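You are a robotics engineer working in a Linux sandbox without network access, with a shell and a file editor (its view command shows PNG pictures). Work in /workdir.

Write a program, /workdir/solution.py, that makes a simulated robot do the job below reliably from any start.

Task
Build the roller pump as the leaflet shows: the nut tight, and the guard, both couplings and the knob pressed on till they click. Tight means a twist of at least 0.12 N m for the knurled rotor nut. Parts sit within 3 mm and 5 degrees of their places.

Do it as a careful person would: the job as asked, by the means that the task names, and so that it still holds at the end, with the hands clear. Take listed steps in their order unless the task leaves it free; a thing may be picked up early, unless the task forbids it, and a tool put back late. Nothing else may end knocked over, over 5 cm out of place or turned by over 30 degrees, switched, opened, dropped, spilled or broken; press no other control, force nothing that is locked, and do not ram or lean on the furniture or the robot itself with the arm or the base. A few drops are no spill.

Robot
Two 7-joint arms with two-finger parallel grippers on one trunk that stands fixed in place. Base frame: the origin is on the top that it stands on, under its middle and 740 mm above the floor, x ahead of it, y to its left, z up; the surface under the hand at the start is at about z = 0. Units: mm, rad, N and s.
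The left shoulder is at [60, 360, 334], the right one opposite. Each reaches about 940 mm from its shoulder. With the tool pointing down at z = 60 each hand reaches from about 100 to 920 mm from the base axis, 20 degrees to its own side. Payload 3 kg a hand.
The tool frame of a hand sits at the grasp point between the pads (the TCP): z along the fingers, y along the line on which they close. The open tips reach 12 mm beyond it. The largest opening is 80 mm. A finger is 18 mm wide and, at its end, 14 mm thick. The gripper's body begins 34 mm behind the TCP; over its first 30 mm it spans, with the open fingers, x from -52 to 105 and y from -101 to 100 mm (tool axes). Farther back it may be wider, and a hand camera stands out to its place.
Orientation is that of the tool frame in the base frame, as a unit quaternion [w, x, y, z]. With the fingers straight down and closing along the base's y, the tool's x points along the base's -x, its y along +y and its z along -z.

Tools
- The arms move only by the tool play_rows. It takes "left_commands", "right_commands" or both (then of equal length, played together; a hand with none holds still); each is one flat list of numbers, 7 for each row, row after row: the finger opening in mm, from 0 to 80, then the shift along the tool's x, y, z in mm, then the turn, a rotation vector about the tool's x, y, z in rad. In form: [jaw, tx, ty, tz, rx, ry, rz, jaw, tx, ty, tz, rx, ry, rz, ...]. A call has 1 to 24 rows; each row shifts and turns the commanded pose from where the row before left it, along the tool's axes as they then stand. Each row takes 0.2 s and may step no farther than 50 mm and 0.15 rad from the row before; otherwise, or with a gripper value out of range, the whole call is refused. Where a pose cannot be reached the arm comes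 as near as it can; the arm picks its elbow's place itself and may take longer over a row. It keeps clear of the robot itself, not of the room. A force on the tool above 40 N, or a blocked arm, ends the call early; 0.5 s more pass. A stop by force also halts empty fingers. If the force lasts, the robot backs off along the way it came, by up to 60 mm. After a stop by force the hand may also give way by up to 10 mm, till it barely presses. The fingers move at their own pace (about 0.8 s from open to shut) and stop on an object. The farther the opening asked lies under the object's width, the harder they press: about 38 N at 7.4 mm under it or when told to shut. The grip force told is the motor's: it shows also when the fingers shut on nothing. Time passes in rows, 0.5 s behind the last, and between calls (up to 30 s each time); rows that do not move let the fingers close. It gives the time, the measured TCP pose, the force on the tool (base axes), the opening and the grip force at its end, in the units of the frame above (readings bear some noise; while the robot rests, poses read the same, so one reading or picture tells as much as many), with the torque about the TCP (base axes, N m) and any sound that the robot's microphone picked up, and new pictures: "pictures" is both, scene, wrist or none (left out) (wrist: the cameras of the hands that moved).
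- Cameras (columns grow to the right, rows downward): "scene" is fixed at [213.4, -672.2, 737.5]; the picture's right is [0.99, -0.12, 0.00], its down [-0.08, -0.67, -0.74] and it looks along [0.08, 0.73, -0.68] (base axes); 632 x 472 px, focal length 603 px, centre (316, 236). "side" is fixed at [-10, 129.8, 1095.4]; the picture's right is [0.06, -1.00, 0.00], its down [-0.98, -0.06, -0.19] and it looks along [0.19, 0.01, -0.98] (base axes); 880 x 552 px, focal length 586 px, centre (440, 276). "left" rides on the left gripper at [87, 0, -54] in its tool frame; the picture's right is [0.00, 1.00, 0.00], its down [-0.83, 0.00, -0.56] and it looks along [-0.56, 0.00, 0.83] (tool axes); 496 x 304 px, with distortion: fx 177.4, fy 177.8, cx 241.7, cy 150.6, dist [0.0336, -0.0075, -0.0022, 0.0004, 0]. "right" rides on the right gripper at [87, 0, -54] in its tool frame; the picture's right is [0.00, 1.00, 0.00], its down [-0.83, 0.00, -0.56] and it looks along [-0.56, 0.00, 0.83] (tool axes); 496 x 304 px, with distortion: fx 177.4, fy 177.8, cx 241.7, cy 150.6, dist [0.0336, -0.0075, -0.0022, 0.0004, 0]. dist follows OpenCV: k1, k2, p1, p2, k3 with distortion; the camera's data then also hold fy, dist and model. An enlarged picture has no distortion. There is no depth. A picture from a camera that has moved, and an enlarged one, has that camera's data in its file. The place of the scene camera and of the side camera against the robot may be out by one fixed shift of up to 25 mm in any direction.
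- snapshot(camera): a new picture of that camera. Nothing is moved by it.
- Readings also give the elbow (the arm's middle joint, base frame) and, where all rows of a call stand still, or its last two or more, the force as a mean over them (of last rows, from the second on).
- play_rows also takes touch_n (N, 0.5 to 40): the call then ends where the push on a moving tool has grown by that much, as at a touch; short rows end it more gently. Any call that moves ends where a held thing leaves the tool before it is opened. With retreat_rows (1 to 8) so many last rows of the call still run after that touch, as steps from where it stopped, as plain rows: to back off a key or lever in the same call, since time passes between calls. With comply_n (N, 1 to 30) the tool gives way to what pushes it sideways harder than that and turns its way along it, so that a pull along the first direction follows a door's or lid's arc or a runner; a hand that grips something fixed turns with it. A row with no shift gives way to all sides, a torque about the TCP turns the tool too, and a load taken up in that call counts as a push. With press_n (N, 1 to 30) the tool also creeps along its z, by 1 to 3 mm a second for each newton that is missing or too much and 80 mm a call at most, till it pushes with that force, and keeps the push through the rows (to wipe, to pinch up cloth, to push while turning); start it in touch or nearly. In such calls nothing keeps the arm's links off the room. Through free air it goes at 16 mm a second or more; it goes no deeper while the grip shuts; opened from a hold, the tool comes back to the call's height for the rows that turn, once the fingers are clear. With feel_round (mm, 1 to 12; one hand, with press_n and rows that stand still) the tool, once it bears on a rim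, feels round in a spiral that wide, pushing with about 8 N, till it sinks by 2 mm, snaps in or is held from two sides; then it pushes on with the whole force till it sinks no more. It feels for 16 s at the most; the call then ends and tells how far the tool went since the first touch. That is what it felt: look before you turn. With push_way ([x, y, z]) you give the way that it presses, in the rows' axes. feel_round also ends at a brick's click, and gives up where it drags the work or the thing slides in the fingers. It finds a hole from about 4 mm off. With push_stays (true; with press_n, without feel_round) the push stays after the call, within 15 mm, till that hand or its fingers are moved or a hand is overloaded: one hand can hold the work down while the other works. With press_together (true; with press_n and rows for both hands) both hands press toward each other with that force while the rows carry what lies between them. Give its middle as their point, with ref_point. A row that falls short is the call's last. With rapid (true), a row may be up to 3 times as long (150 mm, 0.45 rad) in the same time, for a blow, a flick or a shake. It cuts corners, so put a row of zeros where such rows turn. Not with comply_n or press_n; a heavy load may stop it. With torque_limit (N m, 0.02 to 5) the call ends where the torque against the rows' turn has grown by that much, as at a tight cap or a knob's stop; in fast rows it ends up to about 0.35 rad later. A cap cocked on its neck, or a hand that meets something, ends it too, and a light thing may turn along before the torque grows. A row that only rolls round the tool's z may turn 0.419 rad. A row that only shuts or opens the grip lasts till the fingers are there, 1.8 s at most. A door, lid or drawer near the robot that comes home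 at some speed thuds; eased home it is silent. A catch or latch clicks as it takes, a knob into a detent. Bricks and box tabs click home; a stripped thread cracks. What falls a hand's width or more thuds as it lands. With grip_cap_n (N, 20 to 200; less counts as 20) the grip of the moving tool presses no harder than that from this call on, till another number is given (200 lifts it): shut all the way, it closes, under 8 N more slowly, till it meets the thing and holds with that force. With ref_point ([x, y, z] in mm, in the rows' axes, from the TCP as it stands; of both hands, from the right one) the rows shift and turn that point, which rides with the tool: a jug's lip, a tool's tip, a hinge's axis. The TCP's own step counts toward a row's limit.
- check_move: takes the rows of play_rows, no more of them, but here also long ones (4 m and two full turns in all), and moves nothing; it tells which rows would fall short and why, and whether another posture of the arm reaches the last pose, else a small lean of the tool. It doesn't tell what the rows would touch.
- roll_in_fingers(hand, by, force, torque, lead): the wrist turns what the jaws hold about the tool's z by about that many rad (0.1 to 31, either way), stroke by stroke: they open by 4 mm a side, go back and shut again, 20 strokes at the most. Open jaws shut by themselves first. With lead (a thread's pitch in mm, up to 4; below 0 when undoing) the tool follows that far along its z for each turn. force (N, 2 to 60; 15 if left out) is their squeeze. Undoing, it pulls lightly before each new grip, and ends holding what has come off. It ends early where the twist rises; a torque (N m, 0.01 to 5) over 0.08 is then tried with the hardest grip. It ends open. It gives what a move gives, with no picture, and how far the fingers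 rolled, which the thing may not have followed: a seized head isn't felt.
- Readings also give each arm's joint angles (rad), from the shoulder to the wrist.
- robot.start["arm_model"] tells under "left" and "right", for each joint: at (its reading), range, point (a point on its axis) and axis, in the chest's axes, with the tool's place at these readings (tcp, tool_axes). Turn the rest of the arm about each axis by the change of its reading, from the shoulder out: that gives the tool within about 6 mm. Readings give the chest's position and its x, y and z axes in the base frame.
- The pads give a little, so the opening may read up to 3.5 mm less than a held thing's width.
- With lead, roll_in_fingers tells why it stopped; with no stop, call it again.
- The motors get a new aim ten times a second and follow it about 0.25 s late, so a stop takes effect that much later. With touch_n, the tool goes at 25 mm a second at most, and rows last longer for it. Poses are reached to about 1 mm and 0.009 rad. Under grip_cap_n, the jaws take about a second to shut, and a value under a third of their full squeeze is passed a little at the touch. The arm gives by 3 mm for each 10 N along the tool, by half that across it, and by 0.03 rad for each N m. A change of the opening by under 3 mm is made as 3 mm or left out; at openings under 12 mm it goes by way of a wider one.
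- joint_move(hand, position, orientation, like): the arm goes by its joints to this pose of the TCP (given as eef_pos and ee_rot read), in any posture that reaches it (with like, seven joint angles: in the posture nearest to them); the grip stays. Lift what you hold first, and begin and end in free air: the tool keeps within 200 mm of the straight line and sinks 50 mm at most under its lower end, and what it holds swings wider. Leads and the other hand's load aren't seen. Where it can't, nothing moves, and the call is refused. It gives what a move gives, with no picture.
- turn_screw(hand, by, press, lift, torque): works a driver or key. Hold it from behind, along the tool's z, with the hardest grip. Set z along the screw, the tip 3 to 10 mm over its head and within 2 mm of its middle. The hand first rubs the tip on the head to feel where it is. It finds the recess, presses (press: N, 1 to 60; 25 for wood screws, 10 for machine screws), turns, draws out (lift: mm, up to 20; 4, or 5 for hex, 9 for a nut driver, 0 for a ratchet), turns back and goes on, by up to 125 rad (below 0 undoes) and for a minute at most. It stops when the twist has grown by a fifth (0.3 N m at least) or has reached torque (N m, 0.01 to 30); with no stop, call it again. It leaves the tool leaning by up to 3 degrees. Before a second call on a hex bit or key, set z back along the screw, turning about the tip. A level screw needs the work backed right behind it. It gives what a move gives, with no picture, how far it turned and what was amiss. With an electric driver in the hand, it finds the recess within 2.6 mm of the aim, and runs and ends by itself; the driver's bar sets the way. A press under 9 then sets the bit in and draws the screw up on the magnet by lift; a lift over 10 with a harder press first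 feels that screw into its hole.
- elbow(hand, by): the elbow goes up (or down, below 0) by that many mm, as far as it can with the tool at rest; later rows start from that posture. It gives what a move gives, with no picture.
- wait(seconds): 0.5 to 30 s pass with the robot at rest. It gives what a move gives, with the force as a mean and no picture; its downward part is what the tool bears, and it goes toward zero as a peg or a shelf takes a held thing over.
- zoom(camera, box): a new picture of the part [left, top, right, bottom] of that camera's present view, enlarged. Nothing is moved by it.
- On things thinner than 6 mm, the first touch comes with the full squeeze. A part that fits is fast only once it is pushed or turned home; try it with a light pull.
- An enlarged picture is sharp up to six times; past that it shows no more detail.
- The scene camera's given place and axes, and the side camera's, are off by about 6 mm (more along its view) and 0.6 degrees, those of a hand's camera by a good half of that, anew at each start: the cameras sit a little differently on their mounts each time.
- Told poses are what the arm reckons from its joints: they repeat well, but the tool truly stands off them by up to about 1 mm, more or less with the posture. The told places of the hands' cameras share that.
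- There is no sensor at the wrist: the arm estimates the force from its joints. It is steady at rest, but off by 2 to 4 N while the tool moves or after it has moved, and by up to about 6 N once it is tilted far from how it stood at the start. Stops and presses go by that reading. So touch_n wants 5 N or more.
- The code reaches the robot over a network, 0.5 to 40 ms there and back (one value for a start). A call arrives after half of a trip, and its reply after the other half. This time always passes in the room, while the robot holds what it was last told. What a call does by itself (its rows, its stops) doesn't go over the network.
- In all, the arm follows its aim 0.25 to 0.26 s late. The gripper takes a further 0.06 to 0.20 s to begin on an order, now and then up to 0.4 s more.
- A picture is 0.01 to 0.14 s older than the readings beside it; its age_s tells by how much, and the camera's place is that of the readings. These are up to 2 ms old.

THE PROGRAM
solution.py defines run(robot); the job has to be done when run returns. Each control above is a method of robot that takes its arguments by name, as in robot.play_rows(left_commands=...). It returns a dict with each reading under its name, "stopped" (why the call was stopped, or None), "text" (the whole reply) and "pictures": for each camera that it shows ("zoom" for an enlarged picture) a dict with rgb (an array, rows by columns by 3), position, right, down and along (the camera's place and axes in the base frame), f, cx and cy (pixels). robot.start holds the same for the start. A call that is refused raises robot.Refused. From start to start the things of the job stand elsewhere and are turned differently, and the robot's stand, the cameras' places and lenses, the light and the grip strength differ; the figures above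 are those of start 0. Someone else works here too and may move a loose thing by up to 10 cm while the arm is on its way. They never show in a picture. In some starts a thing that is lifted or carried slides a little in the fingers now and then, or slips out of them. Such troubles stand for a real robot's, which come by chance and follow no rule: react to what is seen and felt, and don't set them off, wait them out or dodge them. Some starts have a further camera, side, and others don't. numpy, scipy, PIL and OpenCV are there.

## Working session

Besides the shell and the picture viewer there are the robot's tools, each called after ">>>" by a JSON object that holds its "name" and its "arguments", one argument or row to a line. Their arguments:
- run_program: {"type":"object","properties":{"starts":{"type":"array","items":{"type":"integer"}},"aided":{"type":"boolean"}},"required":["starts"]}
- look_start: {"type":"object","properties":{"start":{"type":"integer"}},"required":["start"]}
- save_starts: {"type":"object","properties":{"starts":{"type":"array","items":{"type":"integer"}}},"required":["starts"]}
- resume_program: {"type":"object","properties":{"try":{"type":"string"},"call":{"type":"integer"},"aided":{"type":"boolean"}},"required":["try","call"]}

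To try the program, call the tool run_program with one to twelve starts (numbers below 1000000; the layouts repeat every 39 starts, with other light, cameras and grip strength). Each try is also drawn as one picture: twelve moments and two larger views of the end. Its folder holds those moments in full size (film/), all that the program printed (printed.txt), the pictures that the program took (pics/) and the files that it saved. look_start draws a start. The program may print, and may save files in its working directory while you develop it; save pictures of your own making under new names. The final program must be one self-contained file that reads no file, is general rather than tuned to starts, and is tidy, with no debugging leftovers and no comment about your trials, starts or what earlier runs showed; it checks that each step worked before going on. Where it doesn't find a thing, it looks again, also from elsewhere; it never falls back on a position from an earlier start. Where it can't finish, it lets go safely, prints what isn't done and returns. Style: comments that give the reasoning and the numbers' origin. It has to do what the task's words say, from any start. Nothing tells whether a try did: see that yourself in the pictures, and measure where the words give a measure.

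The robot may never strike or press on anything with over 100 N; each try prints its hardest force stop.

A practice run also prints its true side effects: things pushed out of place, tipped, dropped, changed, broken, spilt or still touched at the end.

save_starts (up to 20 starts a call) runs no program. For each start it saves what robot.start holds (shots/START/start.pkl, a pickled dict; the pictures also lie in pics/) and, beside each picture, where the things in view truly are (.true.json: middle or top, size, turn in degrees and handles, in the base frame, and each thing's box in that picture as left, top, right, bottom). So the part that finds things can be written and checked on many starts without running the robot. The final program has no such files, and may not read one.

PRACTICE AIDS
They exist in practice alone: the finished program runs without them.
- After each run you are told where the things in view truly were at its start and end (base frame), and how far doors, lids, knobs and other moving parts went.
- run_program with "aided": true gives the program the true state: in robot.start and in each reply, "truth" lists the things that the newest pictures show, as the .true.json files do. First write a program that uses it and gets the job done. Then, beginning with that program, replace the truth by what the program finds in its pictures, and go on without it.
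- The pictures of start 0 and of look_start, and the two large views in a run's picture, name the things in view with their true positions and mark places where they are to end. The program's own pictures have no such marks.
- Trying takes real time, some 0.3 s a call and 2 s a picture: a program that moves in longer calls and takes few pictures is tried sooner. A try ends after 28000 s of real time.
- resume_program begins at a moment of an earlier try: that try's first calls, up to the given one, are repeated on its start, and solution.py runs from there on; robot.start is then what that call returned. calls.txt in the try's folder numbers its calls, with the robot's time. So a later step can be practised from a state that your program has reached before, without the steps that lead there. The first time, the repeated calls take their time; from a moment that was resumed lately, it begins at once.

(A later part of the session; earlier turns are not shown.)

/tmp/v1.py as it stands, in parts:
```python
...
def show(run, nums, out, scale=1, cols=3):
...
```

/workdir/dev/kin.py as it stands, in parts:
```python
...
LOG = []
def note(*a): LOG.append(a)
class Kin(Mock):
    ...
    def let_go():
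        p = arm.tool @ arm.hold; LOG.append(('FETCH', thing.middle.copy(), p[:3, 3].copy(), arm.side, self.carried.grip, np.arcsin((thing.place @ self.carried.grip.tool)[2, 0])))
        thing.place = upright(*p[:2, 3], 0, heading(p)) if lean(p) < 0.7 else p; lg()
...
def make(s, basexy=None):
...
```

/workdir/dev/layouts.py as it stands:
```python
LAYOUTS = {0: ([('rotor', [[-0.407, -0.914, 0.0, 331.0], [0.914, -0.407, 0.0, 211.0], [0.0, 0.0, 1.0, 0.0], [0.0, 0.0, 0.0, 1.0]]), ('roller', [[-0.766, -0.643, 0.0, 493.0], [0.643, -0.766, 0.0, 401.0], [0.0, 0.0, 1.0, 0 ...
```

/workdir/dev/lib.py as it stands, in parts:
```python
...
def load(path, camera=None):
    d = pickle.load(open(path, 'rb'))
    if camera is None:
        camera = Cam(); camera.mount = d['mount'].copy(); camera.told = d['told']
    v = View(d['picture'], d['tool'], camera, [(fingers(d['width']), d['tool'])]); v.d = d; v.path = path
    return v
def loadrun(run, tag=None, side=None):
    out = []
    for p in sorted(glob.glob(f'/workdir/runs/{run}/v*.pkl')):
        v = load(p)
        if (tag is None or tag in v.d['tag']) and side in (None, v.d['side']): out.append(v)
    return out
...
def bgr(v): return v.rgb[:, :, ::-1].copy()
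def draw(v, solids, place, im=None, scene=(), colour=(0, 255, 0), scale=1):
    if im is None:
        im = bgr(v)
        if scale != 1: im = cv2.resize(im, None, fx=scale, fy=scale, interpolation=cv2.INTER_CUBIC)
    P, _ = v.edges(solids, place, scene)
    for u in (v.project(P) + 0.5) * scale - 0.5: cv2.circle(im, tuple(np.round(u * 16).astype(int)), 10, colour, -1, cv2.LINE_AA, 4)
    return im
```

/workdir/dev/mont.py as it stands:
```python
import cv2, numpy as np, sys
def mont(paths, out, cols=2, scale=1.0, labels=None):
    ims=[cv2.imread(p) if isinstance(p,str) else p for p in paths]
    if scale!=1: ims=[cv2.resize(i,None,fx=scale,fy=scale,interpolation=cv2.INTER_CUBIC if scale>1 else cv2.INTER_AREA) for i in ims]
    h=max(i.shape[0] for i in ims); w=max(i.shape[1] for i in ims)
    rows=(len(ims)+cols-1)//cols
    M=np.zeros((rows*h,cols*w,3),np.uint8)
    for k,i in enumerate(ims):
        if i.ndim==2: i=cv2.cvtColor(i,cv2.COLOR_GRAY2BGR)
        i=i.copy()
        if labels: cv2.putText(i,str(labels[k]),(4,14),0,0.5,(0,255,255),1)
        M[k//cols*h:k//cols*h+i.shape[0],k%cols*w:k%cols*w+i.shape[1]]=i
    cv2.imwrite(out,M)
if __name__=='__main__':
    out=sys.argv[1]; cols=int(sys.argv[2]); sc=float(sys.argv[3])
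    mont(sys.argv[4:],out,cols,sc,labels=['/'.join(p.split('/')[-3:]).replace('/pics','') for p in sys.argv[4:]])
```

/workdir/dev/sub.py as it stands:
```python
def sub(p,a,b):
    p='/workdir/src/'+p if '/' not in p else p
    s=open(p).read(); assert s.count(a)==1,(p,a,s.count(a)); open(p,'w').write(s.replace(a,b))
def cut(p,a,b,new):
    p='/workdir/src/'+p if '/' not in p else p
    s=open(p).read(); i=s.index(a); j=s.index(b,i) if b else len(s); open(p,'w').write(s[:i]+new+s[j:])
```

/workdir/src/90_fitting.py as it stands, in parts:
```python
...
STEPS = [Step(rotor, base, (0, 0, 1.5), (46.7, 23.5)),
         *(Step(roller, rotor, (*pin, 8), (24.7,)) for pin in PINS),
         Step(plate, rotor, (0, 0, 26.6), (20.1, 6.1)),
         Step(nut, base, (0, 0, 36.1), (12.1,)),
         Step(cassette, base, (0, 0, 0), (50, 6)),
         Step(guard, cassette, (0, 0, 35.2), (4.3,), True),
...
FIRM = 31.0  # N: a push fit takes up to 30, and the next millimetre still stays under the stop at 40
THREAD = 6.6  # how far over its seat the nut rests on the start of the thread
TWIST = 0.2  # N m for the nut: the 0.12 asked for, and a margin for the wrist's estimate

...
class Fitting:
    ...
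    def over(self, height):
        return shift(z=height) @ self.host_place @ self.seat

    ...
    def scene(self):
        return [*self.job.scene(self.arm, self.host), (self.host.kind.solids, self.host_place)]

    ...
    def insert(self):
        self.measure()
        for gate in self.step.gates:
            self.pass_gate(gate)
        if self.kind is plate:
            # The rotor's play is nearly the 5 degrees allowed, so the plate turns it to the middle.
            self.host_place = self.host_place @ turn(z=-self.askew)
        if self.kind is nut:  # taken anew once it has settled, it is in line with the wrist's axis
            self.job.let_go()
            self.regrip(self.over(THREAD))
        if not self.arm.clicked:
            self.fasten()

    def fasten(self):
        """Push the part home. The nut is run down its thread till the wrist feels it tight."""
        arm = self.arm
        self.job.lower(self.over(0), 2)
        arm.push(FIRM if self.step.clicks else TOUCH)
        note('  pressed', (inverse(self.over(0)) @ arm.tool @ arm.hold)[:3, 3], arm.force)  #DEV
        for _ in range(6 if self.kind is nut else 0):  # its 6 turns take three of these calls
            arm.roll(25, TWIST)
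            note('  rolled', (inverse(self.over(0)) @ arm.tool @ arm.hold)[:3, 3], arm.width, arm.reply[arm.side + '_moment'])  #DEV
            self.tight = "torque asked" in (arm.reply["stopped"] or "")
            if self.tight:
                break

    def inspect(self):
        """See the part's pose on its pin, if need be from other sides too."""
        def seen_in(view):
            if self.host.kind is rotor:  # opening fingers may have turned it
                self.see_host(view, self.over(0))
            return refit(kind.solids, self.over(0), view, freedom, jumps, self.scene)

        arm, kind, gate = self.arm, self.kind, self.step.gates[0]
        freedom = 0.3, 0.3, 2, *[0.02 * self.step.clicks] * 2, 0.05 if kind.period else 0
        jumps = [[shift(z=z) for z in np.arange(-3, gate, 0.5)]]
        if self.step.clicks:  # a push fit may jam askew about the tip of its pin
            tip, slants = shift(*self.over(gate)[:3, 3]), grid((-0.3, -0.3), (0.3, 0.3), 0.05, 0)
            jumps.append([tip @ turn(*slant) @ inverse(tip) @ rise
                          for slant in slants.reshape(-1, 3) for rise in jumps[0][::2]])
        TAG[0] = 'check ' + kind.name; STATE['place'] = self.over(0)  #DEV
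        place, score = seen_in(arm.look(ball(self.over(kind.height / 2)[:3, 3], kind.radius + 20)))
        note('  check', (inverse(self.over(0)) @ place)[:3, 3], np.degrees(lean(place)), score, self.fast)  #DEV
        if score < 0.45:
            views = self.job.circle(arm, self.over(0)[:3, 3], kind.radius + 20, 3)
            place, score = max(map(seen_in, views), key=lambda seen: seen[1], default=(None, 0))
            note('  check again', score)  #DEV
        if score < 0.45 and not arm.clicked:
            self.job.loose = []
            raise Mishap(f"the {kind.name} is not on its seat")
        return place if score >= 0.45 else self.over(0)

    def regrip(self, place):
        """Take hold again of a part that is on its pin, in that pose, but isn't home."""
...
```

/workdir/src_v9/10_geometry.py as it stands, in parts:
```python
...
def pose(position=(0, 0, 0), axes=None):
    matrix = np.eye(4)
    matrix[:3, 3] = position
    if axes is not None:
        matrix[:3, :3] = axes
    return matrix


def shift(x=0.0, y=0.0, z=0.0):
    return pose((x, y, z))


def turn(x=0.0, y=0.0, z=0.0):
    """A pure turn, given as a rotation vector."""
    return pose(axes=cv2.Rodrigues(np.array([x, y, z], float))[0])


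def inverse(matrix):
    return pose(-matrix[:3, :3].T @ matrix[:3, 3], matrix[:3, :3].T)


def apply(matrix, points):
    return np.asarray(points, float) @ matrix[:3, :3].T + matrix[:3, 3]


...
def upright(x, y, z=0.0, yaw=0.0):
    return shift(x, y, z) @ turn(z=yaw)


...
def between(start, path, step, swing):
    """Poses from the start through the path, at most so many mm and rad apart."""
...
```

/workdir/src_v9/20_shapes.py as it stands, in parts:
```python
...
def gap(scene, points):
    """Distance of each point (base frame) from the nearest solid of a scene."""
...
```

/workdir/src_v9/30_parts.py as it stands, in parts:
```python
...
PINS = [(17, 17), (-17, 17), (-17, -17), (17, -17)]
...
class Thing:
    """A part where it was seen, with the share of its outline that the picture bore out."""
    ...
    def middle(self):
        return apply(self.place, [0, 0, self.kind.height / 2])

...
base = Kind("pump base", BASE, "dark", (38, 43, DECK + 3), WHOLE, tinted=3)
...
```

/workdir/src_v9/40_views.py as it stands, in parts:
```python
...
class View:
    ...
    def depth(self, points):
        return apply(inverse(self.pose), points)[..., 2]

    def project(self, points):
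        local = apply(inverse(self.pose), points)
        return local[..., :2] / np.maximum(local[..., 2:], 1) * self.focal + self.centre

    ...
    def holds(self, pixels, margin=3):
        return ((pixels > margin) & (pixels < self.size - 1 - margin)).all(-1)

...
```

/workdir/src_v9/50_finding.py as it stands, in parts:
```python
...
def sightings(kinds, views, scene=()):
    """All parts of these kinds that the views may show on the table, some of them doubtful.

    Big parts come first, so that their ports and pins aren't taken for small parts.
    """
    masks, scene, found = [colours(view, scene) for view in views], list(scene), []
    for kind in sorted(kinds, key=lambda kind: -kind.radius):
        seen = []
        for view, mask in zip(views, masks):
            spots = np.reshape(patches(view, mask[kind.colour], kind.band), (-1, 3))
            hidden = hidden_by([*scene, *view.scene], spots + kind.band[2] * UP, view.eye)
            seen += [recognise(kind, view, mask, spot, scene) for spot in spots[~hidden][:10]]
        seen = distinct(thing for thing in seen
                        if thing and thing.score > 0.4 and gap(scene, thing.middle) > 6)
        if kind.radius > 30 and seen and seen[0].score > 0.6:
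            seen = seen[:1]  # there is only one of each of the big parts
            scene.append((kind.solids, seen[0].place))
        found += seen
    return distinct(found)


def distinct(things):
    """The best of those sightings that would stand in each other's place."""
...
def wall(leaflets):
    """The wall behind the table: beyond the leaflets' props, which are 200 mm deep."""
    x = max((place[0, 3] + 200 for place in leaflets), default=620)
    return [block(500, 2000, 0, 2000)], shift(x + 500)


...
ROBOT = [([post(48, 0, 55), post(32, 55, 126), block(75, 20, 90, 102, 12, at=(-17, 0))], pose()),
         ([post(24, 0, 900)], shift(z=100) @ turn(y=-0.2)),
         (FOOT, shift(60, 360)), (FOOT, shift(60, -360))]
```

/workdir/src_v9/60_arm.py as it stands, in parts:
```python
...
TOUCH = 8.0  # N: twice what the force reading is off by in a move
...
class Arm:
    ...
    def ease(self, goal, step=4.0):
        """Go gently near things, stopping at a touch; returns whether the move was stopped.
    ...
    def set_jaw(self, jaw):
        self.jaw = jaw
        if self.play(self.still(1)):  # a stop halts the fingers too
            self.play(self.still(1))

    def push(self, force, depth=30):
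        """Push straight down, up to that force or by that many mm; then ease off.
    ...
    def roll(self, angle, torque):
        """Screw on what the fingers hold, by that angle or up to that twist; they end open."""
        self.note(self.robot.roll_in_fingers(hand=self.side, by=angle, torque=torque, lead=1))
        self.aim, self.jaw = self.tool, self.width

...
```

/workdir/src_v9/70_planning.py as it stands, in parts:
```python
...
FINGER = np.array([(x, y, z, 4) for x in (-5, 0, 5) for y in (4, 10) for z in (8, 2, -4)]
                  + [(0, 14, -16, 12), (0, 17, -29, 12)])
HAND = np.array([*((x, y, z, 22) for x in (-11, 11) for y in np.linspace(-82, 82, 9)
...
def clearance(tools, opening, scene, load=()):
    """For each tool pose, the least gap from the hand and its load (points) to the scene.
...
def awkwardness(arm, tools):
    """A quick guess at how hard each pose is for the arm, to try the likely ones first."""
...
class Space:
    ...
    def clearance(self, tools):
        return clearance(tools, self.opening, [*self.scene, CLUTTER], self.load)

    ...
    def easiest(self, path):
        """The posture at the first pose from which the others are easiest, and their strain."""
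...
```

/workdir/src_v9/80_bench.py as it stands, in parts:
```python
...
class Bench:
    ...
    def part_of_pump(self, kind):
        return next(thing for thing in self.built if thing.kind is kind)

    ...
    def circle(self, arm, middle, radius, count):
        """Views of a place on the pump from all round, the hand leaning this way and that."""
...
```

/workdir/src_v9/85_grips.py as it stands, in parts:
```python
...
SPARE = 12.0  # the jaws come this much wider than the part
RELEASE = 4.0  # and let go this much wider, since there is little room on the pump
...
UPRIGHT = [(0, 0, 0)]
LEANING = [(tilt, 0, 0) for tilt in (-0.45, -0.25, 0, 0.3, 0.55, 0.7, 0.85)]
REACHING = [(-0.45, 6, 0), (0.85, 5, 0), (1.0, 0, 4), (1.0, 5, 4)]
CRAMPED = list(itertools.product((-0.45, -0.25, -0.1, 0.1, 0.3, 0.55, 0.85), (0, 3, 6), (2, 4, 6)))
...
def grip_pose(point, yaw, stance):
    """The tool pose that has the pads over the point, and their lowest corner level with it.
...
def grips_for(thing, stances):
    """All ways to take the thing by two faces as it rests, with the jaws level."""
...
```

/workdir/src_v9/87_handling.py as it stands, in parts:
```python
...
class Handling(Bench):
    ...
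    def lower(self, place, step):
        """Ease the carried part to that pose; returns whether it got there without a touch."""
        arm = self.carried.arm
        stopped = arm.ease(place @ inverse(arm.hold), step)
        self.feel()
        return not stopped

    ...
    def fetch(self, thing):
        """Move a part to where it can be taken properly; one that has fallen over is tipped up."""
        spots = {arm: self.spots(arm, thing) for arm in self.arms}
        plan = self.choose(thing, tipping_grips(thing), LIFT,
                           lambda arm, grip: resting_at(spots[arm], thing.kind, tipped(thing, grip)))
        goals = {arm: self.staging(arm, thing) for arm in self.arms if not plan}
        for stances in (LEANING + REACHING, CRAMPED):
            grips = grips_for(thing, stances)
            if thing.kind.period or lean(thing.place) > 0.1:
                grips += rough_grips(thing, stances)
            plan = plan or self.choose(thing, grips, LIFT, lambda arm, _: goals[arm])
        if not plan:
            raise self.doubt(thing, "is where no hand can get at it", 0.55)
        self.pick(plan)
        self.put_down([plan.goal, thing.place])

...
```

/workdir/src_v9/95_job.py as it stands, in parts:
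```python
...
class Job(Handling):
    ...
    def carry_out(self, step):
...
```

View /tmp/show.png

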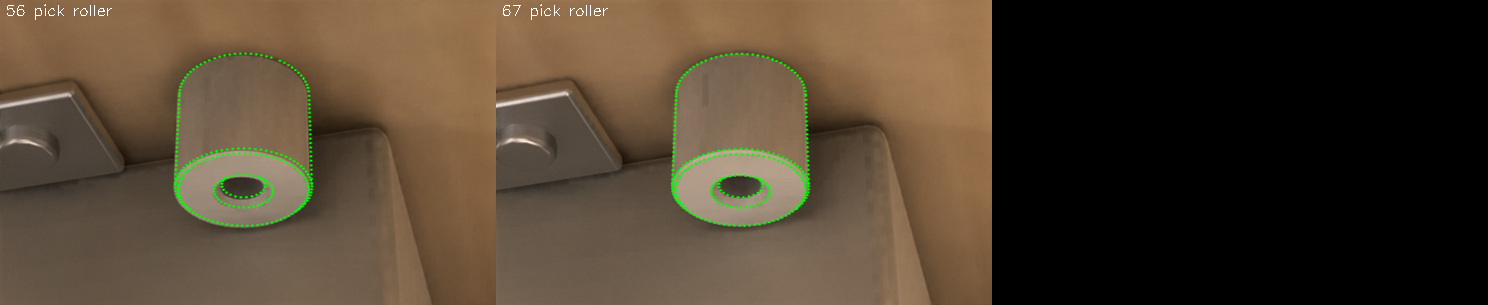

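```bash
cd /workdir && cat dev/kin.py | cut -c1-220
```

```text
"""kin.py LAYOUTS...: the whole job on a kinematic mock, with perception replaced by the truth."""
exec(open('/workdir/dev/lib.py').read().replace("_l = re.match(r' *', _c).group() + (_r.strip() or 'pass') + '\\n'", "_l = re.match(r' *', _c).group() + (_r.strip() or (_c.strip() if re.match(r\" *note\\('  +(plan|go|swi
exec(open('/workdir/dev/layouts.py').read())
from mock import Mock
LOG = []
def note(*a): LOG.append(a)
class Kin(Mock):
    def __init__(s, n):
        Mock.__init__(s, n); s.L = {h: Linkage(s.start, h) for h in ('left', 'right')}; s.hops = 0
        s.aim = {h: pose(s.st[h + '_eef_pos'], s.R(h)) for h in s.L}; s.held = 0
    def put(s, h, q):
        T = s.L[h].tools(q); r = Rotation.from_matrix(T[:3, :3]).as_quat()
        s.st[h + '_eef_pos'] = list(T[:3, 3]); s.st[h + '_ee_rot'] = [r[3], *r[:3]]; s.st[h + '_joint angles'] = list(q)
    def play_rows(s, pictures='none', **kw):
        s.n += 1
        for h in s.L:
            if h + '_commands' in kw:
                rows = np.reshape(kw[h + '_commands'], (-1, 7)); assert 1 <= len(rows) <= 24; q = np.array([s.st[h + '_joint angles']])
                for r in rows:
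                    assert norm(r[1:4]) <= 50 and norm(r[4:]) <= 0.15 and 0 <= r[0] <= 80, r
                    s.aim[h] = moved(s.aim[h], r[1:]); q, miss = s.L[h].solve(s.aim[h], q, 5)
                s.put(h, q[0]); s.st[h + '_gripper_width'] = rows[-1, 0] or s.held
                if miss[0] > 2: s.aim[h] = s.L[h].tools(q[0]); LOG.append(('SHORT', miss[0]))
        return dict(s.st, pictures={}, text='', stopped=None)
    def joint_move(s, hand, position, orientation, like):
        s.hops += 1; s.put(hand, np.array(like)); s.aim[hand] = s.L[hand].tools(np.array(like)); return dict(s.st, pictures={}, text='', stopped=None)
fit = lambda solids, place, *a, **k: place
Arm.look = lambda *a: None
Handling.confirm = lambda *a: None
def fitting_run(self):
    job = self.job
    if not job.carry(self.over(0), self.step.gates[0] + OVER_GATE): raise Mishap('no carry')
    job.lower(self.over(0), 20); job.let_go(); job.world.remove(self.plan.thing)
    job.built.append(Thing(self.kind, self.host.place @ self.seat))
Fitting.run = fitting_run
_pick, _put = Handling.pick, Handling.put_down
def pick(self, plan): self.robot.held = plan.grip.width - 1; _pick(self, plan)
def put_down(self, goals):
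    thing, arm = self.carried.thing, self.carried.arm; lg = self.let_go
    def let_go():
        p = arm.tool @ arm.hold; LOG.append(('FETCH', thing.middle.copy(), p[:3, 3].copy(), arm.side, self.carried.grip, np.arcsin((thing.place @ self.carried.grip.tool)[2, 0])))
        thing.place = upright(*p[:2, 3], 0, heading(p)) if lean(p) < 0.7 else p; lg()
    self.let_go = let_go; _put(self, goals); del self.let_go
def seek(self, kind):
    self.loose = list(self.world); t = [t for t in self.world if t.kind is kind]
    if not t or self.trust(t[0]) < 1: raise Unfinished('no plan')
    return t[0]
Handling.pick, Handling.put_down, Bench.seek = pick, put_down, seek
def make(s, basexy=None):
    kinds = {k.name: k for k in PARTS}; job = Job(Kin(s)); things, leaflets, (x, y) = LAYOUTS[s]
    if basexy: x, y = basexy
    for arm in job.arms:
        arm.move(shift(z=HIGH - arm.aim[2, 3]) @ arm.aim, pose((LOOKOUTS[0][0], arm.shoulder[1], HIGH), arm.aim[:3, :3]))
    for arm in job.arms: assert job.go(arm, hand_pose((410, arm.outward * 230, HIGH), tilt=0.65), jaw=80)
    P = job.floor.reshape(-1, 3); job.bare = np.minimum(gap(ROBOT, P + 4 * UP), 300).reshape(job.floor.shape[:2])
    job.world = [Thing(kinds[n], np.array(p)) for n, p in things]; job.fixed = [wall(np.array(leaflets))] + [(LEAFLET, np.array(p)) for p in leaflets]
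    job.base = {a: upright(x, y, 46, -np.pi / 2) for a in job.arms}
    return job
def whole(s, basexy=None):
    import io; t0 = time.time(); LOG.clear(); job = make(s, basexy); out = []
    for arm in job.arms:
        job.use(arm, job.base[arm]); n = len(job.circle(arm, apply(job.base[arm], (15, 0, 0)), 85, 6))
        if n < 6: out.append(f'circle {arm.side} {n}')
    swings = lambda log: sum(a[0].strip() == 'swing' for a in log); first = swings(LOG)
    for step in STEPS:
        k = len(LOG); name = step.kind.name[:3]
        try:
            with contextlib.redirect_stdout(io.StringIO()): job.carry_out(step)
        except Unfinished as e:
            t = [t for t in job.world if t.kind is step.kind]
            if t: out.append(f'FAIL {name} {t[0].middle[:2].round()}'); job.world.remove(t[0])
            job.built.append(Thing(step.kind, job.part_of_pump(step.host).place @ shift(*step.seat)))
        for a in LOG[k:]:
            if a[0] == 'FETCH': out.append(f'{name}({a[1][0]:.0f},{a[1][1]:.0f})>({a[2][0]:.0f},{a[2][1]:.0f}) {a[3][0]} t{a[5]:.2f}{"R" * a[4].rough}')
            if a[0].strip() in ('MISHAP', 'SHORT'): out.append(f'{a[0].strip()} {a[1]}'[:50])
            if a[0].strip() == 'swing' and not a[-1]: out.append('NOSWING ' + name)
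            if a[0].strip() == 'plan' and a[1] != 'none' and (a[3] > 12 or a[3] - a[2] > 6): out.append(f'{name} c{a[2]:.0f}+{a[3] - a[2]:.0f}')
    return f'{s} {time.time() - t0:.0f}s sw{swings(LOG)}: ' + '; '.join(out)[:420]
if __name__ == '__main__':
    from multiprocessing import Pool
    which = [int(a) for a in sys.argv[1:]] or range(39)
    with Pool(min(len(which), os.cpu_count())) as pool:
        for line in pool.imap(whole, which): print(line, flush=True)
```

```bash
cd /workdir && export OMP_NUM_THREADS=1 && cat > /tmp/t27.py <<'E'
import sys; sys.path.insert(0,'/workdir/dev')
exec(open('/workdir/dev/kin.py').read().split("if __name__")[0])
job=make(19); job.world=[t for t in job.world if t.kind not in (rotor,roller)]
job.built+=[Thing(rotor,shift(z=1.5))]+[Thing(roller,shift(*p,9.5)) for p in PINS[:3]]
th=Thing(roller,upright(260.3,101.8,0)); job.world.append(th); job.loose=list(job.world)
for arm in job.arms:
  for name,st in (('lean',LEANING+REACHING),('cramp',CRAMPED)):
    grips=grips_for(th,st); takes=np.array([th.place@g.tool for g in grips])
    aw=awkwardness(arm,takes); cl=clearance(takes,32,job.scene(arm))
    ok=np.flatnonzero(cl>1)
    print(arm.side,name,len(ok),[(round(np.degrees(np.arctan2(-takes[i][0,1],takes[i][1,1]))),st[i%len(st)],round(aw[i],1),round(cl[i],1)) for i in ok][:14])
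E
python3 /tmp/t27.py 2>&1 | sed 's/np.float64//g'
```

```text
left lean 6 [(90, (0.3, 0, 0), (2.8), (1.0)), (90, (0.85, 5, 0), (3.4), (1.6)), (90, (1.0, 5, 4), (3.2), (4.4)), (-105, (-0.45, 6, 0), (0.6), (2.1)), (-90, (-0.45, 0, 0), (1.0), (1.1)), (-90, (-0.45, 6, 0), (1.1), (1.3))]
left cramp 68 [(75, (0.3, 6, 2), (2.5), (2.5)), (75, (0.3, 6, 4), (2.6), (2.5)), (75, (0.3, 6, 6), (2.6), (2.5)), (75, (0.55, 6, 2), (2.7), (1.9)), (75, (0.55, 6, 4), (2.7), (1.9)), (75, (0.55, 6, 6), (2.8), (1.9)), (75, (0.85, 6, 2), (2.4), (1.7)), (75, (0.85, 6, 4), (2.5), (1.7)), (75, (0.85, 6, 6), (2.5), (1.7)), (90, (0.1, 3, 6), (2.3), (1.5)), (90, (0.1, 6, 6), (2.4), (2.1)), (90, (0.3, 0, 2), (2.9), (1.5)), (90, (0.3, 0, 4), (2.9), (1.5)), (90, (0.3, 0, 6), (2.9), (1.5))]
right lean 6 [(90, (0.3, 0, 0), (0.0), (1.0)), (90, (0.85, 5, 0), (0.0), (1.6)), (90, (1.0, 5, 4), (0.0), (4.4)), (-105, (-0.45, 6, 0), (0.6), (2.1)), (-90, (-0.45, 0, 0), (1.4), (1.1)), (-90, (-0.45, 6, 0), (1.4), (1.3))]
right cramp 68 [(75, (0.3, 6, 2), (0.0), (2.5)), (75, (0.3, 6, 4), (0.0), (2.5)), (75, (0.3, 6, 6), (0.0), (2.5)), (75, (0.55, 6, 2), (0.0), (1.9)), (75, (0.55, 6, 4), (0.0), (1.9)), (75, (0.55, 6, 6), (0.0), (1.9)), (75, (0.85, 6, 2), (0.0), (1.7)), (75, (0.85, 6, 4), (0.0), (1.7)), (75, (0.85, 6, 6), (0.0), (1.7)), (90, (0.1, 3, 6), (0.0), (1.5)), (90, (0.1, 6, 6), (0.0), (2.1)), (90, (0.3, 0, 2), (0.0), (1.5)), (90, (0.3, 0, 4), (0.0), (1.5)), (90, (0.3, 0, 6), (0.0), (1.5))]
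```

```bash
cd /workdir && export OMP_NUM_THREADS=1 && cat > /tmp/t28.py <<'E'
import re,glob,collections,numpy as np
exec(open('/workdir/dev/layouts.py').read())
C=collections.defaultdict(list)
for d in sorted(glob.glob('runs/04[789]_*')+glob.glob('runs/050_*')):
    s=int(d.split('start')[1]); things,_,(bx,by)=LAYOUTS[s%39]; P=np.array([np.array(p)[:2,3] for n,p in things])
    for l in open(d+'/log.txt'):
        if '] loose' in l:
            for k,x,y,f,sc in re.findall(r'(\w{3})(-?\d+),(-?\d+)([LU]?):([\d.]+)',l):
                x,y,sc=int(x),int(y),float(sc)
                if np.hypot(*(P-[x,y]).T).min()<25: continue
                if x<60 and abs(y)<120: key=('mast',round(x/10)*10,round(y/10)*10)
                elif abs(x-bx)<90 and abs(y-by+22)<150: key=('base',round((x-bx)/10)*10,round((y-by)/10)*10)
                elif abs(y-by)>400: key=('far',)
                else: key=('other',s,k,round(x/20)*20,round(y/20)*20)
                C[key].append((sc,k+f))
for k,v in sorted(C.items(),key=lambda kv:-len(kv[1])):
    if k[0]!='other' or max(v)[0]<0.65: print(k,len(v),max(v),collections.Counter(x[1] for x in v).most_common(3))
E
python3 /tmp/t28.py | head -40; python3 - <<'E'
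exec(open('/workdir/dev/lib.py').read())
vs=[v for v in loadrun('050_start58') if v.d['tag'] in('seek','survey')]
best=sorted(vs,key=lambda v:-v.focal/v.depth(np.array([8,-64,10.]))*(v.holds(v.project(np.array([[8,-64,10.]])),40)[0]))[:1]+[load('runs/050_start58/v162.pkl')]
ims=[]
for v in best:
    im=bgr(v)
    for so,pl in ROBOT[:2]: im=draw(v,so,pl,im)
    u=v.project(np.array([8,-64,10.])); cv2.circle(im,tuple(int(a) for a in u),3,(0,0,255)); ims.append(im)
cv2.imwrite('/tmp/show.png',np.hstack(ims))
E
```

```text
('far',) 532 (0.77, 'gua') [('rol', 146), ('knoL', 121), ('rolL', 73)]
('base', 0, 80) 65 (0.74, 'knoL') [('knoL', 65)]
('base', 40, 80) 56 (0.91, 'rol') [('rol', 56)]
('base', 0, -120) 45 (0.66, 'knoL') [('knoL', 45)]
('mast', 0, -70) 43 (0.55, 'knoU') [('knoU', 36), ('knoL', 4), ('nutL', 1)]
('mast', 10, 60) 30 (0.48, 'nutL') [('nutL', 30)]
('mast', 10, -60) 24 (0.47, 'nutL') [('nutL', 24)]
('base', 60, -60) 10 (0.56, 'nutL') [('nutL', 6), ('knoL', 3), ('rolL', 1)]
('mast', 10, -70) 9 (0.49, 'rolL') [('nutL', 8), ('rolL', 1)]
('mast', 0, -60) 7 (0.43, 'knoL') [('knoL', 7)]
('other', 58, 'kno', 340, -60) 7 (0.44, 'knoL') [('knoL', 7)]
('base', 70, -50) 6 (0.57, 'rolL') [('rolL', 4), ('knoL', 2)]
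('base', 0, 70) 5 (0.46, 'knoL') [('knoL', 5)]
('base', 0, -130) 5 (0.45, 'knoL') [('knoL', 5)]
('other', 64, 'out', 140, -460) 4 (0.55, 'outL') [('outL', 4)]
('other', 58, 'nut', 340, -60) 4 (0.43, 'nutL') [('nutL', 4)]
('mast', -10, -70) 3 (0.45, 'rolL') [('knoL', 2), ('rolL', 1)]
('base', 80, -40) 3 (0.52, 'knoL') [('knoL', 3)]
('mast', 10, 70) 3 (0.45, 'nutL') [('nutL', 3)]
('other', 58, 'nut', 340, -40) 3 (0.46, 'nutL') [('nutL', 3)]
('other', 58, 'kno', 340, -20) 3 (0.43, 'knoL') [('knoL', 3)]
('other', 55, 'out', 420, -280) 1 (0.58, 'outL') [('outL', 1)]
('other', 55, 'inl', 220, -180) 1 (0.51, 'inlL') [('inlL', 1)]
('other', 64, 'out', 140, -480) 1 (0.53, 'outL') [('outL', 1)]
('other', 64, 'out', 220, -20) 1 (0.63, 'outL') [('outL', 1)]
('other', 64, 'inl', 400, -40) 1 (0.59, 'inlL') [('inlL', 1)]
('other', 64, 'inl', 320, -20) 1 (0.58, 'inl') [('inl', 1)]
('other', 49, 'inl', 380, -80) 1 (0.62, 'inl') [('inl', 1)]
('other', 56, 'out', 420, -280) 1 (0.43, 'outL') [('outL', 1)]
('other', 60, 'inl', 280, -160) 1 (0.57, 'inlL') [('inlL', 1)]
('other', 60, 'inl', 380, -160) 1 (0.59, 'inlL') [('inlL', 1)]
('other', 61, 'nut', 0, 260) 1 (0.49, 'nutL') [('nutL', 1)]
('other', 66, 'inl', 440, 140) 1 (0.5, 'inlL') [('inlL', 1)]
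('base', 60, 0) 1 (0.5, 'nutL') [('nutL', 1)]
('other', 67, 'inl', 280, 180) 1 (0.51, 'inlL') [('inlL', 1)]
('other', 68, 'inl', 400, 100) 1 (0.55, 'inl') [('inl', 1)]
('other', 56, 'out', 420, -260) 1 (0.6, 'outL') [('outL', 1)]
('other', 56, 'inl', 400, -200) 1 (0.62, 'inlL') [('inlL', 1)]
('base', 10, -130) 1 (0.4, 'knoL') [('knoL', 1)]
('base', -80, 110) 1 (0.9, 'rol') [('rol', 1)]
```

View /tmp/show.png

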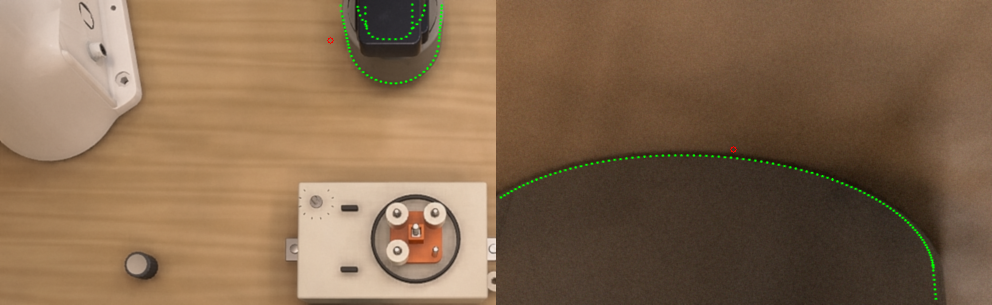

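```bash
cd /workdir && export OMP_NUM_THREADS=1
cat > /tmp/e3.py <<'E'
exec(open('dev/sub.py').read())
sub('50_finding.py','''        seen = distinct(thing for thing in seen
                        if thing and thing.score > 0.4 and gap(scene, thing.middle) > 6)
''','''        seen = distinct(thing for thing in seen if thing and thing.score > 0.4
                        and gap(scene, thing.middle * [[1, 1, 1], [1, 1, 0]]).min() > 3.5)
''')
sub('70_planning.py','''                  + [(0, 14, -16, 12), (0, 17, -29, 12)])''','''                  + [(x, y, 10.5, 1) for x in (-7.5, 7.5) for y in (1.5, 12.5)]  # the tip's corners
                  + [(0, 14, -16, 12), (0, 17, -29, 12)])''')
sub('87_handling.py','''        for stances in (LEANING + REACHING, CRAMPED):
''','''        for stances, most in ((LEANING + REACHING, 12), (LEANING + REACHING + CRAMPED, np.inf)):
''')
sub('87_handling.py','''lambda arm, _: goals[arm])
''','''lambda arm, _: goals[arm], most)
''')
E
python3 /tmp/e3.py; cat > /tmp/t29.py <<'E'
import sys; sys.path.insert(0,'/workdir/dev')
exec(open('/workdir/dev/kin.py').read().split("if __name__")[0])
job=make(19); arm=job.arms[0]; job.loose=[]; NEW=FINGER; OLD=np.delete(FINGER,range(18,22),0)
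for step in STEPS:
    seat=job.seat(arm,step); th=Thing(step.kind,seat); out=[]
    grips=grips_for(th,LEANING if step.kind in (inlet,outlet) else [(0,0,3)] if step.kind is nut else UPRIGHT); takes=np.array([seat@g.tool for g in grips])
    for FINGER in (OLD,NEW):
        cl=clearance(takes,[g.width+RELEASE for g in grips],job.scene(arm)); out.append(f'{(cl>1).sum()}/{len(cl)} max {cl.max():.1f}')
    print(step.kind.name,*out,sep=' | ')
    job.built.append(Thing(step.kind,job.part_of_pump(step.host).place@shift(*step.seat)))
E
python3 /tmp/t29.py; python3 /tmp/t27.py | sed 's/np.float64//g' | cut -c1-330; grep -B8 -A6 "limit at 50" runs/050_start54/log.txt | cut -c1-250; grep -B6 "could not be carried" runs/050_start62/log.txt | cut -c1-220
```

```text
rotor | 4/8 max 5.0 | 4/8 max 5.0
roller | 6/24 max 3.0 | 6/24 max 3.0
roller | 4/24 max 3.0 | 4/24 max 3.0
roller | 4/24 max 3.0 | 4/24 max 3.0
roller | 2/24 max 3.0 | 2/24 max 3.0
plate | 4/4 max 5.8 | 4/4 max 4.4
nut | 24/24 max 6.0 | 24/24 max 6.0
cassette | 10/22 max 18.0 | 10/22 max 18.0
guard | 24/24 max 8.0 | 24/24 max 8.0
knob | 10/24 max 5.0 | 10/24 max 5.0
outlet coupling | 151/168 max 5.7 | 151/168 max 4.7
inlet coupling | 74/168 max 3.6 | 74/168 max 3.6
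left lean 4 [(90, (0.85, 5, 0), (3.4), (1.1)), (90, (1.0, 5, 4), (3.2), (3.1)), (-105, (-0.45, 6, 0), (0.6), (2.1)), (-90, (-0.45, 6, 0), (1.1), (1.0))]
left cramp 65 [(75, (0.3, 6, 2), (2.5), (2.5)), (75, (0.3, 6, 4), (2.6), (2.5)), (75, (0.3, 6, 6), (2.6), (2.5)), (75, (0.55, 6, 2), (2.7), (1.9)), (75, (0.55, 6, 4), (2.7), (1.9)), (75, (0.55, 6, 6), (2.8), (1.9)), (75, (0.85, 6, 2), (2.4), (1.7)), (75, (0.85, 6, 4), (2.5), (1.7)), (75, (0.85, 6, 6), (2.5), (1.7)), (90, (0.1, 3
right lean 4 [(90, (0.85, 5, 0), (0.0), (1.1)), (90, (1.0, 5, 4), (0.0), (3.1)), (-105, (-0.45, 6, 0), (0.6), (2.1)), (-90, (-0.45, 6, 0), (1.4), (1.0))]
right cramp 65 [(75, (0.3, 6, 2), (0.0), (2.5)), (75, (0.3, 6, 4), (0.0), (2.5)), (75, (0.3, 6, 6), (0.0), (2.5)), (75, (0.55, 6, 2), (0.0), (1.9)), (75, (0.55, 6, 4), (0.0), (1.9)), (75, (0.55, 6, 6), (0.0), (1.9)), (75, (0.85, 6, 2), (0.0), (1.7)), (75, (0.85, 6, 4), (0.0), (1.7)), (75, (0.85, 6, 6), (0.0), (1.7)), (90, (0.1, 
[939s v82]     #365 play_rows [225.2, -27.7, 142.3] head pan, tilt: [0.079, 1.148]
[940s v82]     #366 play_rows [225.0, -29.2, 107.3] head pan, tilt: [0.079, 1.148]
[941s v82]     #367 play_rows [225.1, -29.3, 107.2] head pan, tilt: [0.079, 1.148]
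[943s v82]     #368 play_rows [225.0, -29.1, 106.8] head pan, tilt: [0.079, 1.148] | stop 2 (right hand): touch
[944s v82]     #369 play_rows [225.0, -29.1, 106.8] head pan, tilt: [0.079, 1.148]
[947s v82]     #370 play_rows [225.4, -28.8, 106.1] head pan, tilt: [0.079, 1.148]
[948s v82]     #371 play_rows [225.4, -28.8, 106.1] head pan, tilt: [0.079, 1.148]
[948s v82]   pressed [ 0.19 -0.47  5.77] [-8.1 -9.2 19.4]
[951s v82]     #372 roll_in_fingers [225.5, -28.7, 108.4] head pan, tilt: [0.079, 1.148] | stopped: the force on the tool passed its limit at 50 N (the readings are from after the stop) | fingers rolled: 0.017 | strokes: 1
[951s v82]   rolled [ 0.03 -0.6   8.08] 22.90 [-0.22, -0.15, 0.01]
[1034s v82]     #373 roll_in_fingers [225.2, -28.0, 109.2] head pan, tilt: [0.079, 1.148] | fingers rolled: 18.85 | strokes: 7
[1034s v82]   rolled [-0.83 -0.2   8.88] 36.60 [-0.15, -0.05, -0.01]
[1117s v82]     #374 roll_in_fingers [225.7, -28.5, 107.8] head pan, tilt: [0.079, 1.148] | fingers rolled: 12.095 | strokes: 7
[1117s v82]   rolled [ 0.04 -0.37  7.48] 35.60 [-0.11, -0.13, -0.14]
[1173s v82]     #375 roll_in_fingers [225.2, -28.1, 106.5] head pan, tilt: [0.079, 1.148] | fingers rolled: 6.44 | strokes: 5 | stopped: the twist at the wrist rose to the torque asked for
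[1663s v116]    go left [470.61 124.95  89.7 ] 0.03 rows
[1668s v117]   hover [-1.34 -0.55  0.  ] 0.88
[1674s v118]   down [ 0.14  0.01 -0.78] [0.93, 0.67] [0.37 0.4  0.39]
[1676s v118]   gripped 16.20 [-0.05  0.7   0.61  2.11 -0.69  1.11  0.08]
[1678s v118]    go left [251.77 -93.83 126.76] 6.03 ('swing', array([ 2.79,  1.59, -1.34,  2.16,  0.67,  1.11,  1.5 ]))
[1700s v118]    swing left 143.05 79.92 None
[1700s v118]   MISHAP the inlet coupling could not be carried to its place
```

```bash
cd /workdir && export OMP_NUM_THREADS=1 && cat > /tmp/e4.py <<'E'
exec(open('dev/sub.py').read())
f='90_fitting.py'
sub('70_planning.py','for y in (1.5, 12.5)]','for y in (1.5, 7, 12.5)]')
sub('70_planning.py',"# the tip's corners","# the tip's edges")
sub(f,'''THREAD = 6.6  # how far over its seat the nut rests on the start of the thread
''','')
sub(f,'''        if self.kind is nut:  # taken anew once it has settled, it is in line with the wrist's axis
            self.job.let_go()
            self.regrip(self.over(THREAD))
''','')
cut(f,'    def fasten(self):','    def inspect(self):','''    def fasten(self):
        """Push the part home, or run the nut down its thread till the wrist feels it tight."""
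        arm, grip = self.arm, self.plan.grip
        if self.kind is not nut:
            self.job.lower(self.over(0), 2)
            arm.push(FIRM if self.step.clicks else TOUCH)
            note('  pressed', (inverse(self.over(0)) @ arm.tool @ arm.hold)[:3, 3], arm.force)  #DEV
            return
        arm.set_jaw(grip.width + SPARE)  # the nut settles on the thread by its own weight
        for _ in range(6):  # its 6 turns take three of these calls
            # The fingers start in line with the stud, low enough to keep hold all the way down.
            arm.ease(pose((self.over(2) @ grip.tool)[:3, 3], arm.aim[:3, :3]))
            arm.roll(25, TWIST)
            note('  rolled', (inverse(self.over(0)) @ arm.tool @ arm.hold)[:3, 3], arm.width, arm.reply[arm.side + '_moment'])  #DEV
            self.tight = "torque asked" in (arm.reply["stopped"] or "")
            if self.tight:
                break

''')
E
python3 /tmp/e4.py; cat > dev/drops.py <<'E'
"""drops.py N [seed]: parts dropped against the pump's walls; can they be fetched (kinematic mock)?"""
import sys, io; sys.path.insert(0,'/workdir/dev')
exec(open('/workdir/dev/kin.py').read().split("if __name__")[0])
rng=np.random.default_rng(int(sys.argv[2]) if len(sys.argv)>2 else 0); bad=0
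for n in range(int(sys.argv[1])):
    s=rng.integers(39); job=make(s); k=rng.integers(12); step=STEPS[k]; kind=step.kind; arm=job.arms[0]
    for st in STEPS[:k+1]: job.world.remove(next(t for t in job.world if t.kind is st.kind))
    for st in STEPS[:k]: job.built.append(Thing(st.kind,job.part_of_pump(st.host).place@shift(*st.seat)))
    job.loose=list(job.world); r=rng.integers(len(kind.rests)); P=turn(z=rng.uniform(0,7))@kind.rests[r]; a=rng.uniform(0,7); way=np.array([np.cos(a),np.sin(a),0]); want=rng.uniform(0.7,4)
    for d in np.arange(40,260,0.5):
        Q=shift(*apply(job.base[arm],(22,0,-46))+d*way)@P
        if gap(job.scene(arm),apply(Q,kind.hull)).min()>want and gap(job.scene(arm),apply(Q,(0,0,5)))>1: break
    th=Thing(kind,Q); job.world.insert(0,th); LOG.clear(); t0=time.time(); rel=apply(inverse(job.base[arm]),th.middle)[:2].round()
    try:
        with contextlib.redirect_stdout(io.StringIO()): job.carry_out(step)
        res='ok'
    except Unfinished: res='FAIL'; bad+=1
    if res!='ok' or len(sys.argv)>3: print(n,s,kind.name,'rest',r,'at',rel,'base',job.base[arm][:2,3],res,'fetches',sum(a[0]=='FETCH' for a in LOG),f'{time.time()-t0:.0f}s',flush=True)
print('failed',bad)
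E
timeout 560 python3 dev/drops.py 60
```

```text
Traceback (most recent call last):
  File "/workdir/src/95_job.py", line 50, in carry_out
    self.fetch(thing)
    ~~~~~~~~~~^^^^^^^
  File "/workdir/src/87_handling.py", line 243, in fetch
    raise self.doubt(thing, "is where no hand can get at it", 0.55)
Mishap: the nut is where no hand can get at it

During handling of the above exception, another exception occurred:

Traceback (most recent call last):
  File "/workdir/dev/drops.py", line 15, in <module>
    with contextlib.redirect_stdout(io.StringIO()): job.carry_out(step)
                                                    ~~~~~~~~~~~~~^^^^^^
  File "/workdir/src/95_job.py", line 56, in carry_out
    self.free_hands()
    ~~~~~~~~~~~~~~~^^
  File "/workdir/src/87_handling.py", line 250, in free_hands
    arm.move(shift(z=LIFT) @ arm.aim, step=10)
    ^^^^^^^^
AttributeError: 'NoneType' object has no attribute 'move'
```

```bash
cd /workdir && export OMP_NUM_THREADS=1 && sed -i 's/^    for st in STEPS\[:k+1\]/    job.use(arm)\n&/' dev/drops.py && timeout 570 python3 dev/drops.py 60
```

```text
2 35 nut rest 2 at [21. 71.] base [175.  22.] FAIL fetches 0 5s
14 8 inlet coupling rest 0 at [-75. -57.] base [175. -78.] FAIL fetches 0 1s
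20 28 roller rest 1 at [-29.  94.] base [275. -28.] FAIL fetches 0 2s
27 25 roller rest 0 at [ 90. -67.] base [ 275. -228.] FAIL fetches 0 1s
37 0 roller rest 1 at [30. 69.] base [225.  72.] FAIL fetches 0 1s
53 8 roller rest 0 at [71. 68.] base [175. -78.] FAIL fetches 0 2s
failed 6
```

```bash
cd /workdir && for d in runs/03[4-9]_* runs/04*_* runs/050_*; do grep -H -E "left the tool" $d/log.txt 2>/dev/null | sed -E 's/runs\///; s/\/log.txt:\[[0-9]*s v[0-9]*\] */ /; s/head pan, tilt: [^|]*\|//' | cut -c1-130; done; ls -d runs/03[4-9]_* runs/04*_* runs/050_* | wc -l; grep -h "MISHAP" runs/04[789]_*/log.txt runs/050_*/log.txt | sed -E 's/.*MISHAP the (inlet coupling|outlet coupling|[a-z]*) //' | sort | uniq -c | sort -rn
```

```text
034_start37 #312 play_rows [418.1, -96.9, 96.3] stop 3 (right hand): the held thing left the tool
035_start2 #359 play_rows [359.1, -338.3, 146.6] stop 4 (left hand): the held thing left the tool
035_start2 #474 play_rows [429.8, -409.8, 53.8] stop 6 (right hand): the held thing left the tool
035_start30 #180 play_rows [214.7, 105.0, 89.5] stop 4 (right hand): the held thing left the tool
035_start46 #257 play_rows [214.7, 96.4, 129.3] heard: thud | stop 10 (right hand): the held thing left the tool
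040_start19 #82 play_rows [147.6, -108.0, 131.3] heard: thud | stop 6 (left hand): the held thing left the tool
040_start19 #121 play_rows [170.8, -97.1, 131.6] stop 6 (left hand): the held thing left the tool
041_start23 #201 play_rows [267.8, 248.7, 150.2] stop 5 (right hand): the held thing left the tool
041_start23 #1032 play_rows [124.3, 111.0, 169.3] heard: thud | stop 9 (right hand): the held thing left the tool
041_start23 #1115 play_rows [210.6, -313.4, 163.2] heard: thud | stop 5 (left hand): the held thing left the tool
041_start23 #1469 play_rows [398.0, 76.3, 169.3] heard: thud | stop 10 (right hand): the held thing left the tool
046_start16 #643 play_rows [403.7, -92.9, 145.1] heard: thud | stop 14 (right hand): the held thing left the tool
046_start16 #834 play_rows [328.3, 26.7, 111.7] heard: thud | stop 15 (left hand): the held thing left the tool
046_start16 #1276 play_rows [408.8, -93.8, 145.6] heard: thud | stop 14 (right hand): the held thing left the tool
046_start16 #1417 play_rows [509.7, -322.2, 127.4] heard: thud | stop 4 (right hand): the held thing left the tool
046_start16 #1677 play_rows [449.8, -333.4, 76.1] stop 4 (right hand): the held thing left the tool
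047_start55 #283 play_rows [194.1, 203.6, 129.8] stop 4 (right hand): the held thing left the tool
048_start60 #522 play_rows [350.4, -144.9, 99.5] stop 12 (left hand): the held thing left the tool
048_start60 #554 play_rows [370.4, -169.1, 28.5] stop 13 (right hand): the held thing left the tool
048_start61 #86 play_rows [128.9, 129.2, 83.7] stop 1 (right hand): the held thing left the tool
048_start61 #298 play_rows [297.7, 250.8, 130.2] heard: thud | stop 5 (right hand): the held thing left the tool
048_start68 #401 play_rows [389.7, 95.2, 132.3] heard: thud | stop 9 (right hand): the held thing left the tool
050_start54 #89 play_rows [300.1, 115.5, 81.8]  stop 3 (right hand): the held thing left the tool
050_start54 #287 joint_move [381.7, -231.2, 319.2]  heard: thud | stopped (right hand): the held thing left the tool
050_start58 #191 play_rows [278.9, 73.6, 130.3] heard: thud | stop 19 (right hand): the held thing left the tool
050_start85 #170 joint_move [164.2, 14.8, 83.7] stopped (left hand): the held thing left the tool
54
     18 is not where it was seen
     10 slipped out of the fingers
      7 could not be reached
      6 is where no hand can get at it
      4 was not between the fingers
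      3 or something near it was in the hand's way
      2 is not on its seat
      2 could not be carried to its place
      1 sits badly in the fingers
```

```bash
cd /workdir && export OMP_NUM_THREADS=1
cat > /tmp/t30.py <<'E'
import sys; sys.path.insert(0,'/workdir/dev')
exec(open('/workdir/dev/kin.py').read().split("if __name__")[0])
job=make(8); job.world=[t for t in job.world if t.kind not in (rotor,roller,plate)]
for st in STEPS[:6]: job.built.append(Thing(st.kind,job.part_of_pump(st.host).place@shift(*st.seat)))
job.loose=list(job.world); th=next(t for t in job.world if t.kind is nut); print(th.middle,[(t.kind.name[:3],t.middle[:2].round()) for t in job.world])
for arm in job.arms:
  space=job.space(arm,work=[th.place])
  for st in ((1.0,5,4),(1.0,8,4),(1.05,6,5),(1.05,9,5),(1.1,6,8),(-0.45,9,0)):
    out=[]
    for yaw in np.radians(np.arange(-180,180,5)):
        take=grip_pose((*th.middle[:2],1.4),yaw,st)
        if not np.isfinite(awkwardness(arm,take[None])[0]): continue
        cl=clearance(between(take@shift(z=-60),[take],10,1),36,job.scene(arm)).min()
        if cl<0.5: continue
        q,s=space.easiest([take@shift(z=-60),take,take@shift(z=-110)])
        if s<45: out.append(f'{np.degrees(yaw):.0f}:{s:.0f}(c{cl:.1f})')
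    print(arm.side,st,*out)
E
time python3 /tmp/t30.py
```

```text
[ 11. 256.   7.] [('cas', array([ 305., -204.])), ('nut', array([ 11., 256.])), ('gua', array([ 202., -531.])), ('inl', array([ 319., -388.])), ('out', array([304.,  71.])), ('kno', array([  40., -229.]))]
left (1.0, 5, 4)
left (1.0, 8, 4) -70:30(c5.1)
left (1.05, 6, 5) -130:29(c1.8) -125:29(c1.8) -65:8(c1.8)
left (1.05, 9, 5) -130:8(c1.8) -125:7(c1.8) -65:29(c1.8) -60:28(c1.8)
left (1.1, 6, 8) -130:28(c0.5) -125:6(c0.5) -65:29(c0.5) -60:29(c0.5)
left (-0.45, 9, 0)
right (1.0, 5, 4)
right (1.0, 8, 4)
right (1.05, 6, 5)
right (1.05, 9, 5)
right (1.1, 6, 8)
right (-0.45, 9, 0)
real	0m3.158s
user	0m2.831s
sys	0m0.200s
```

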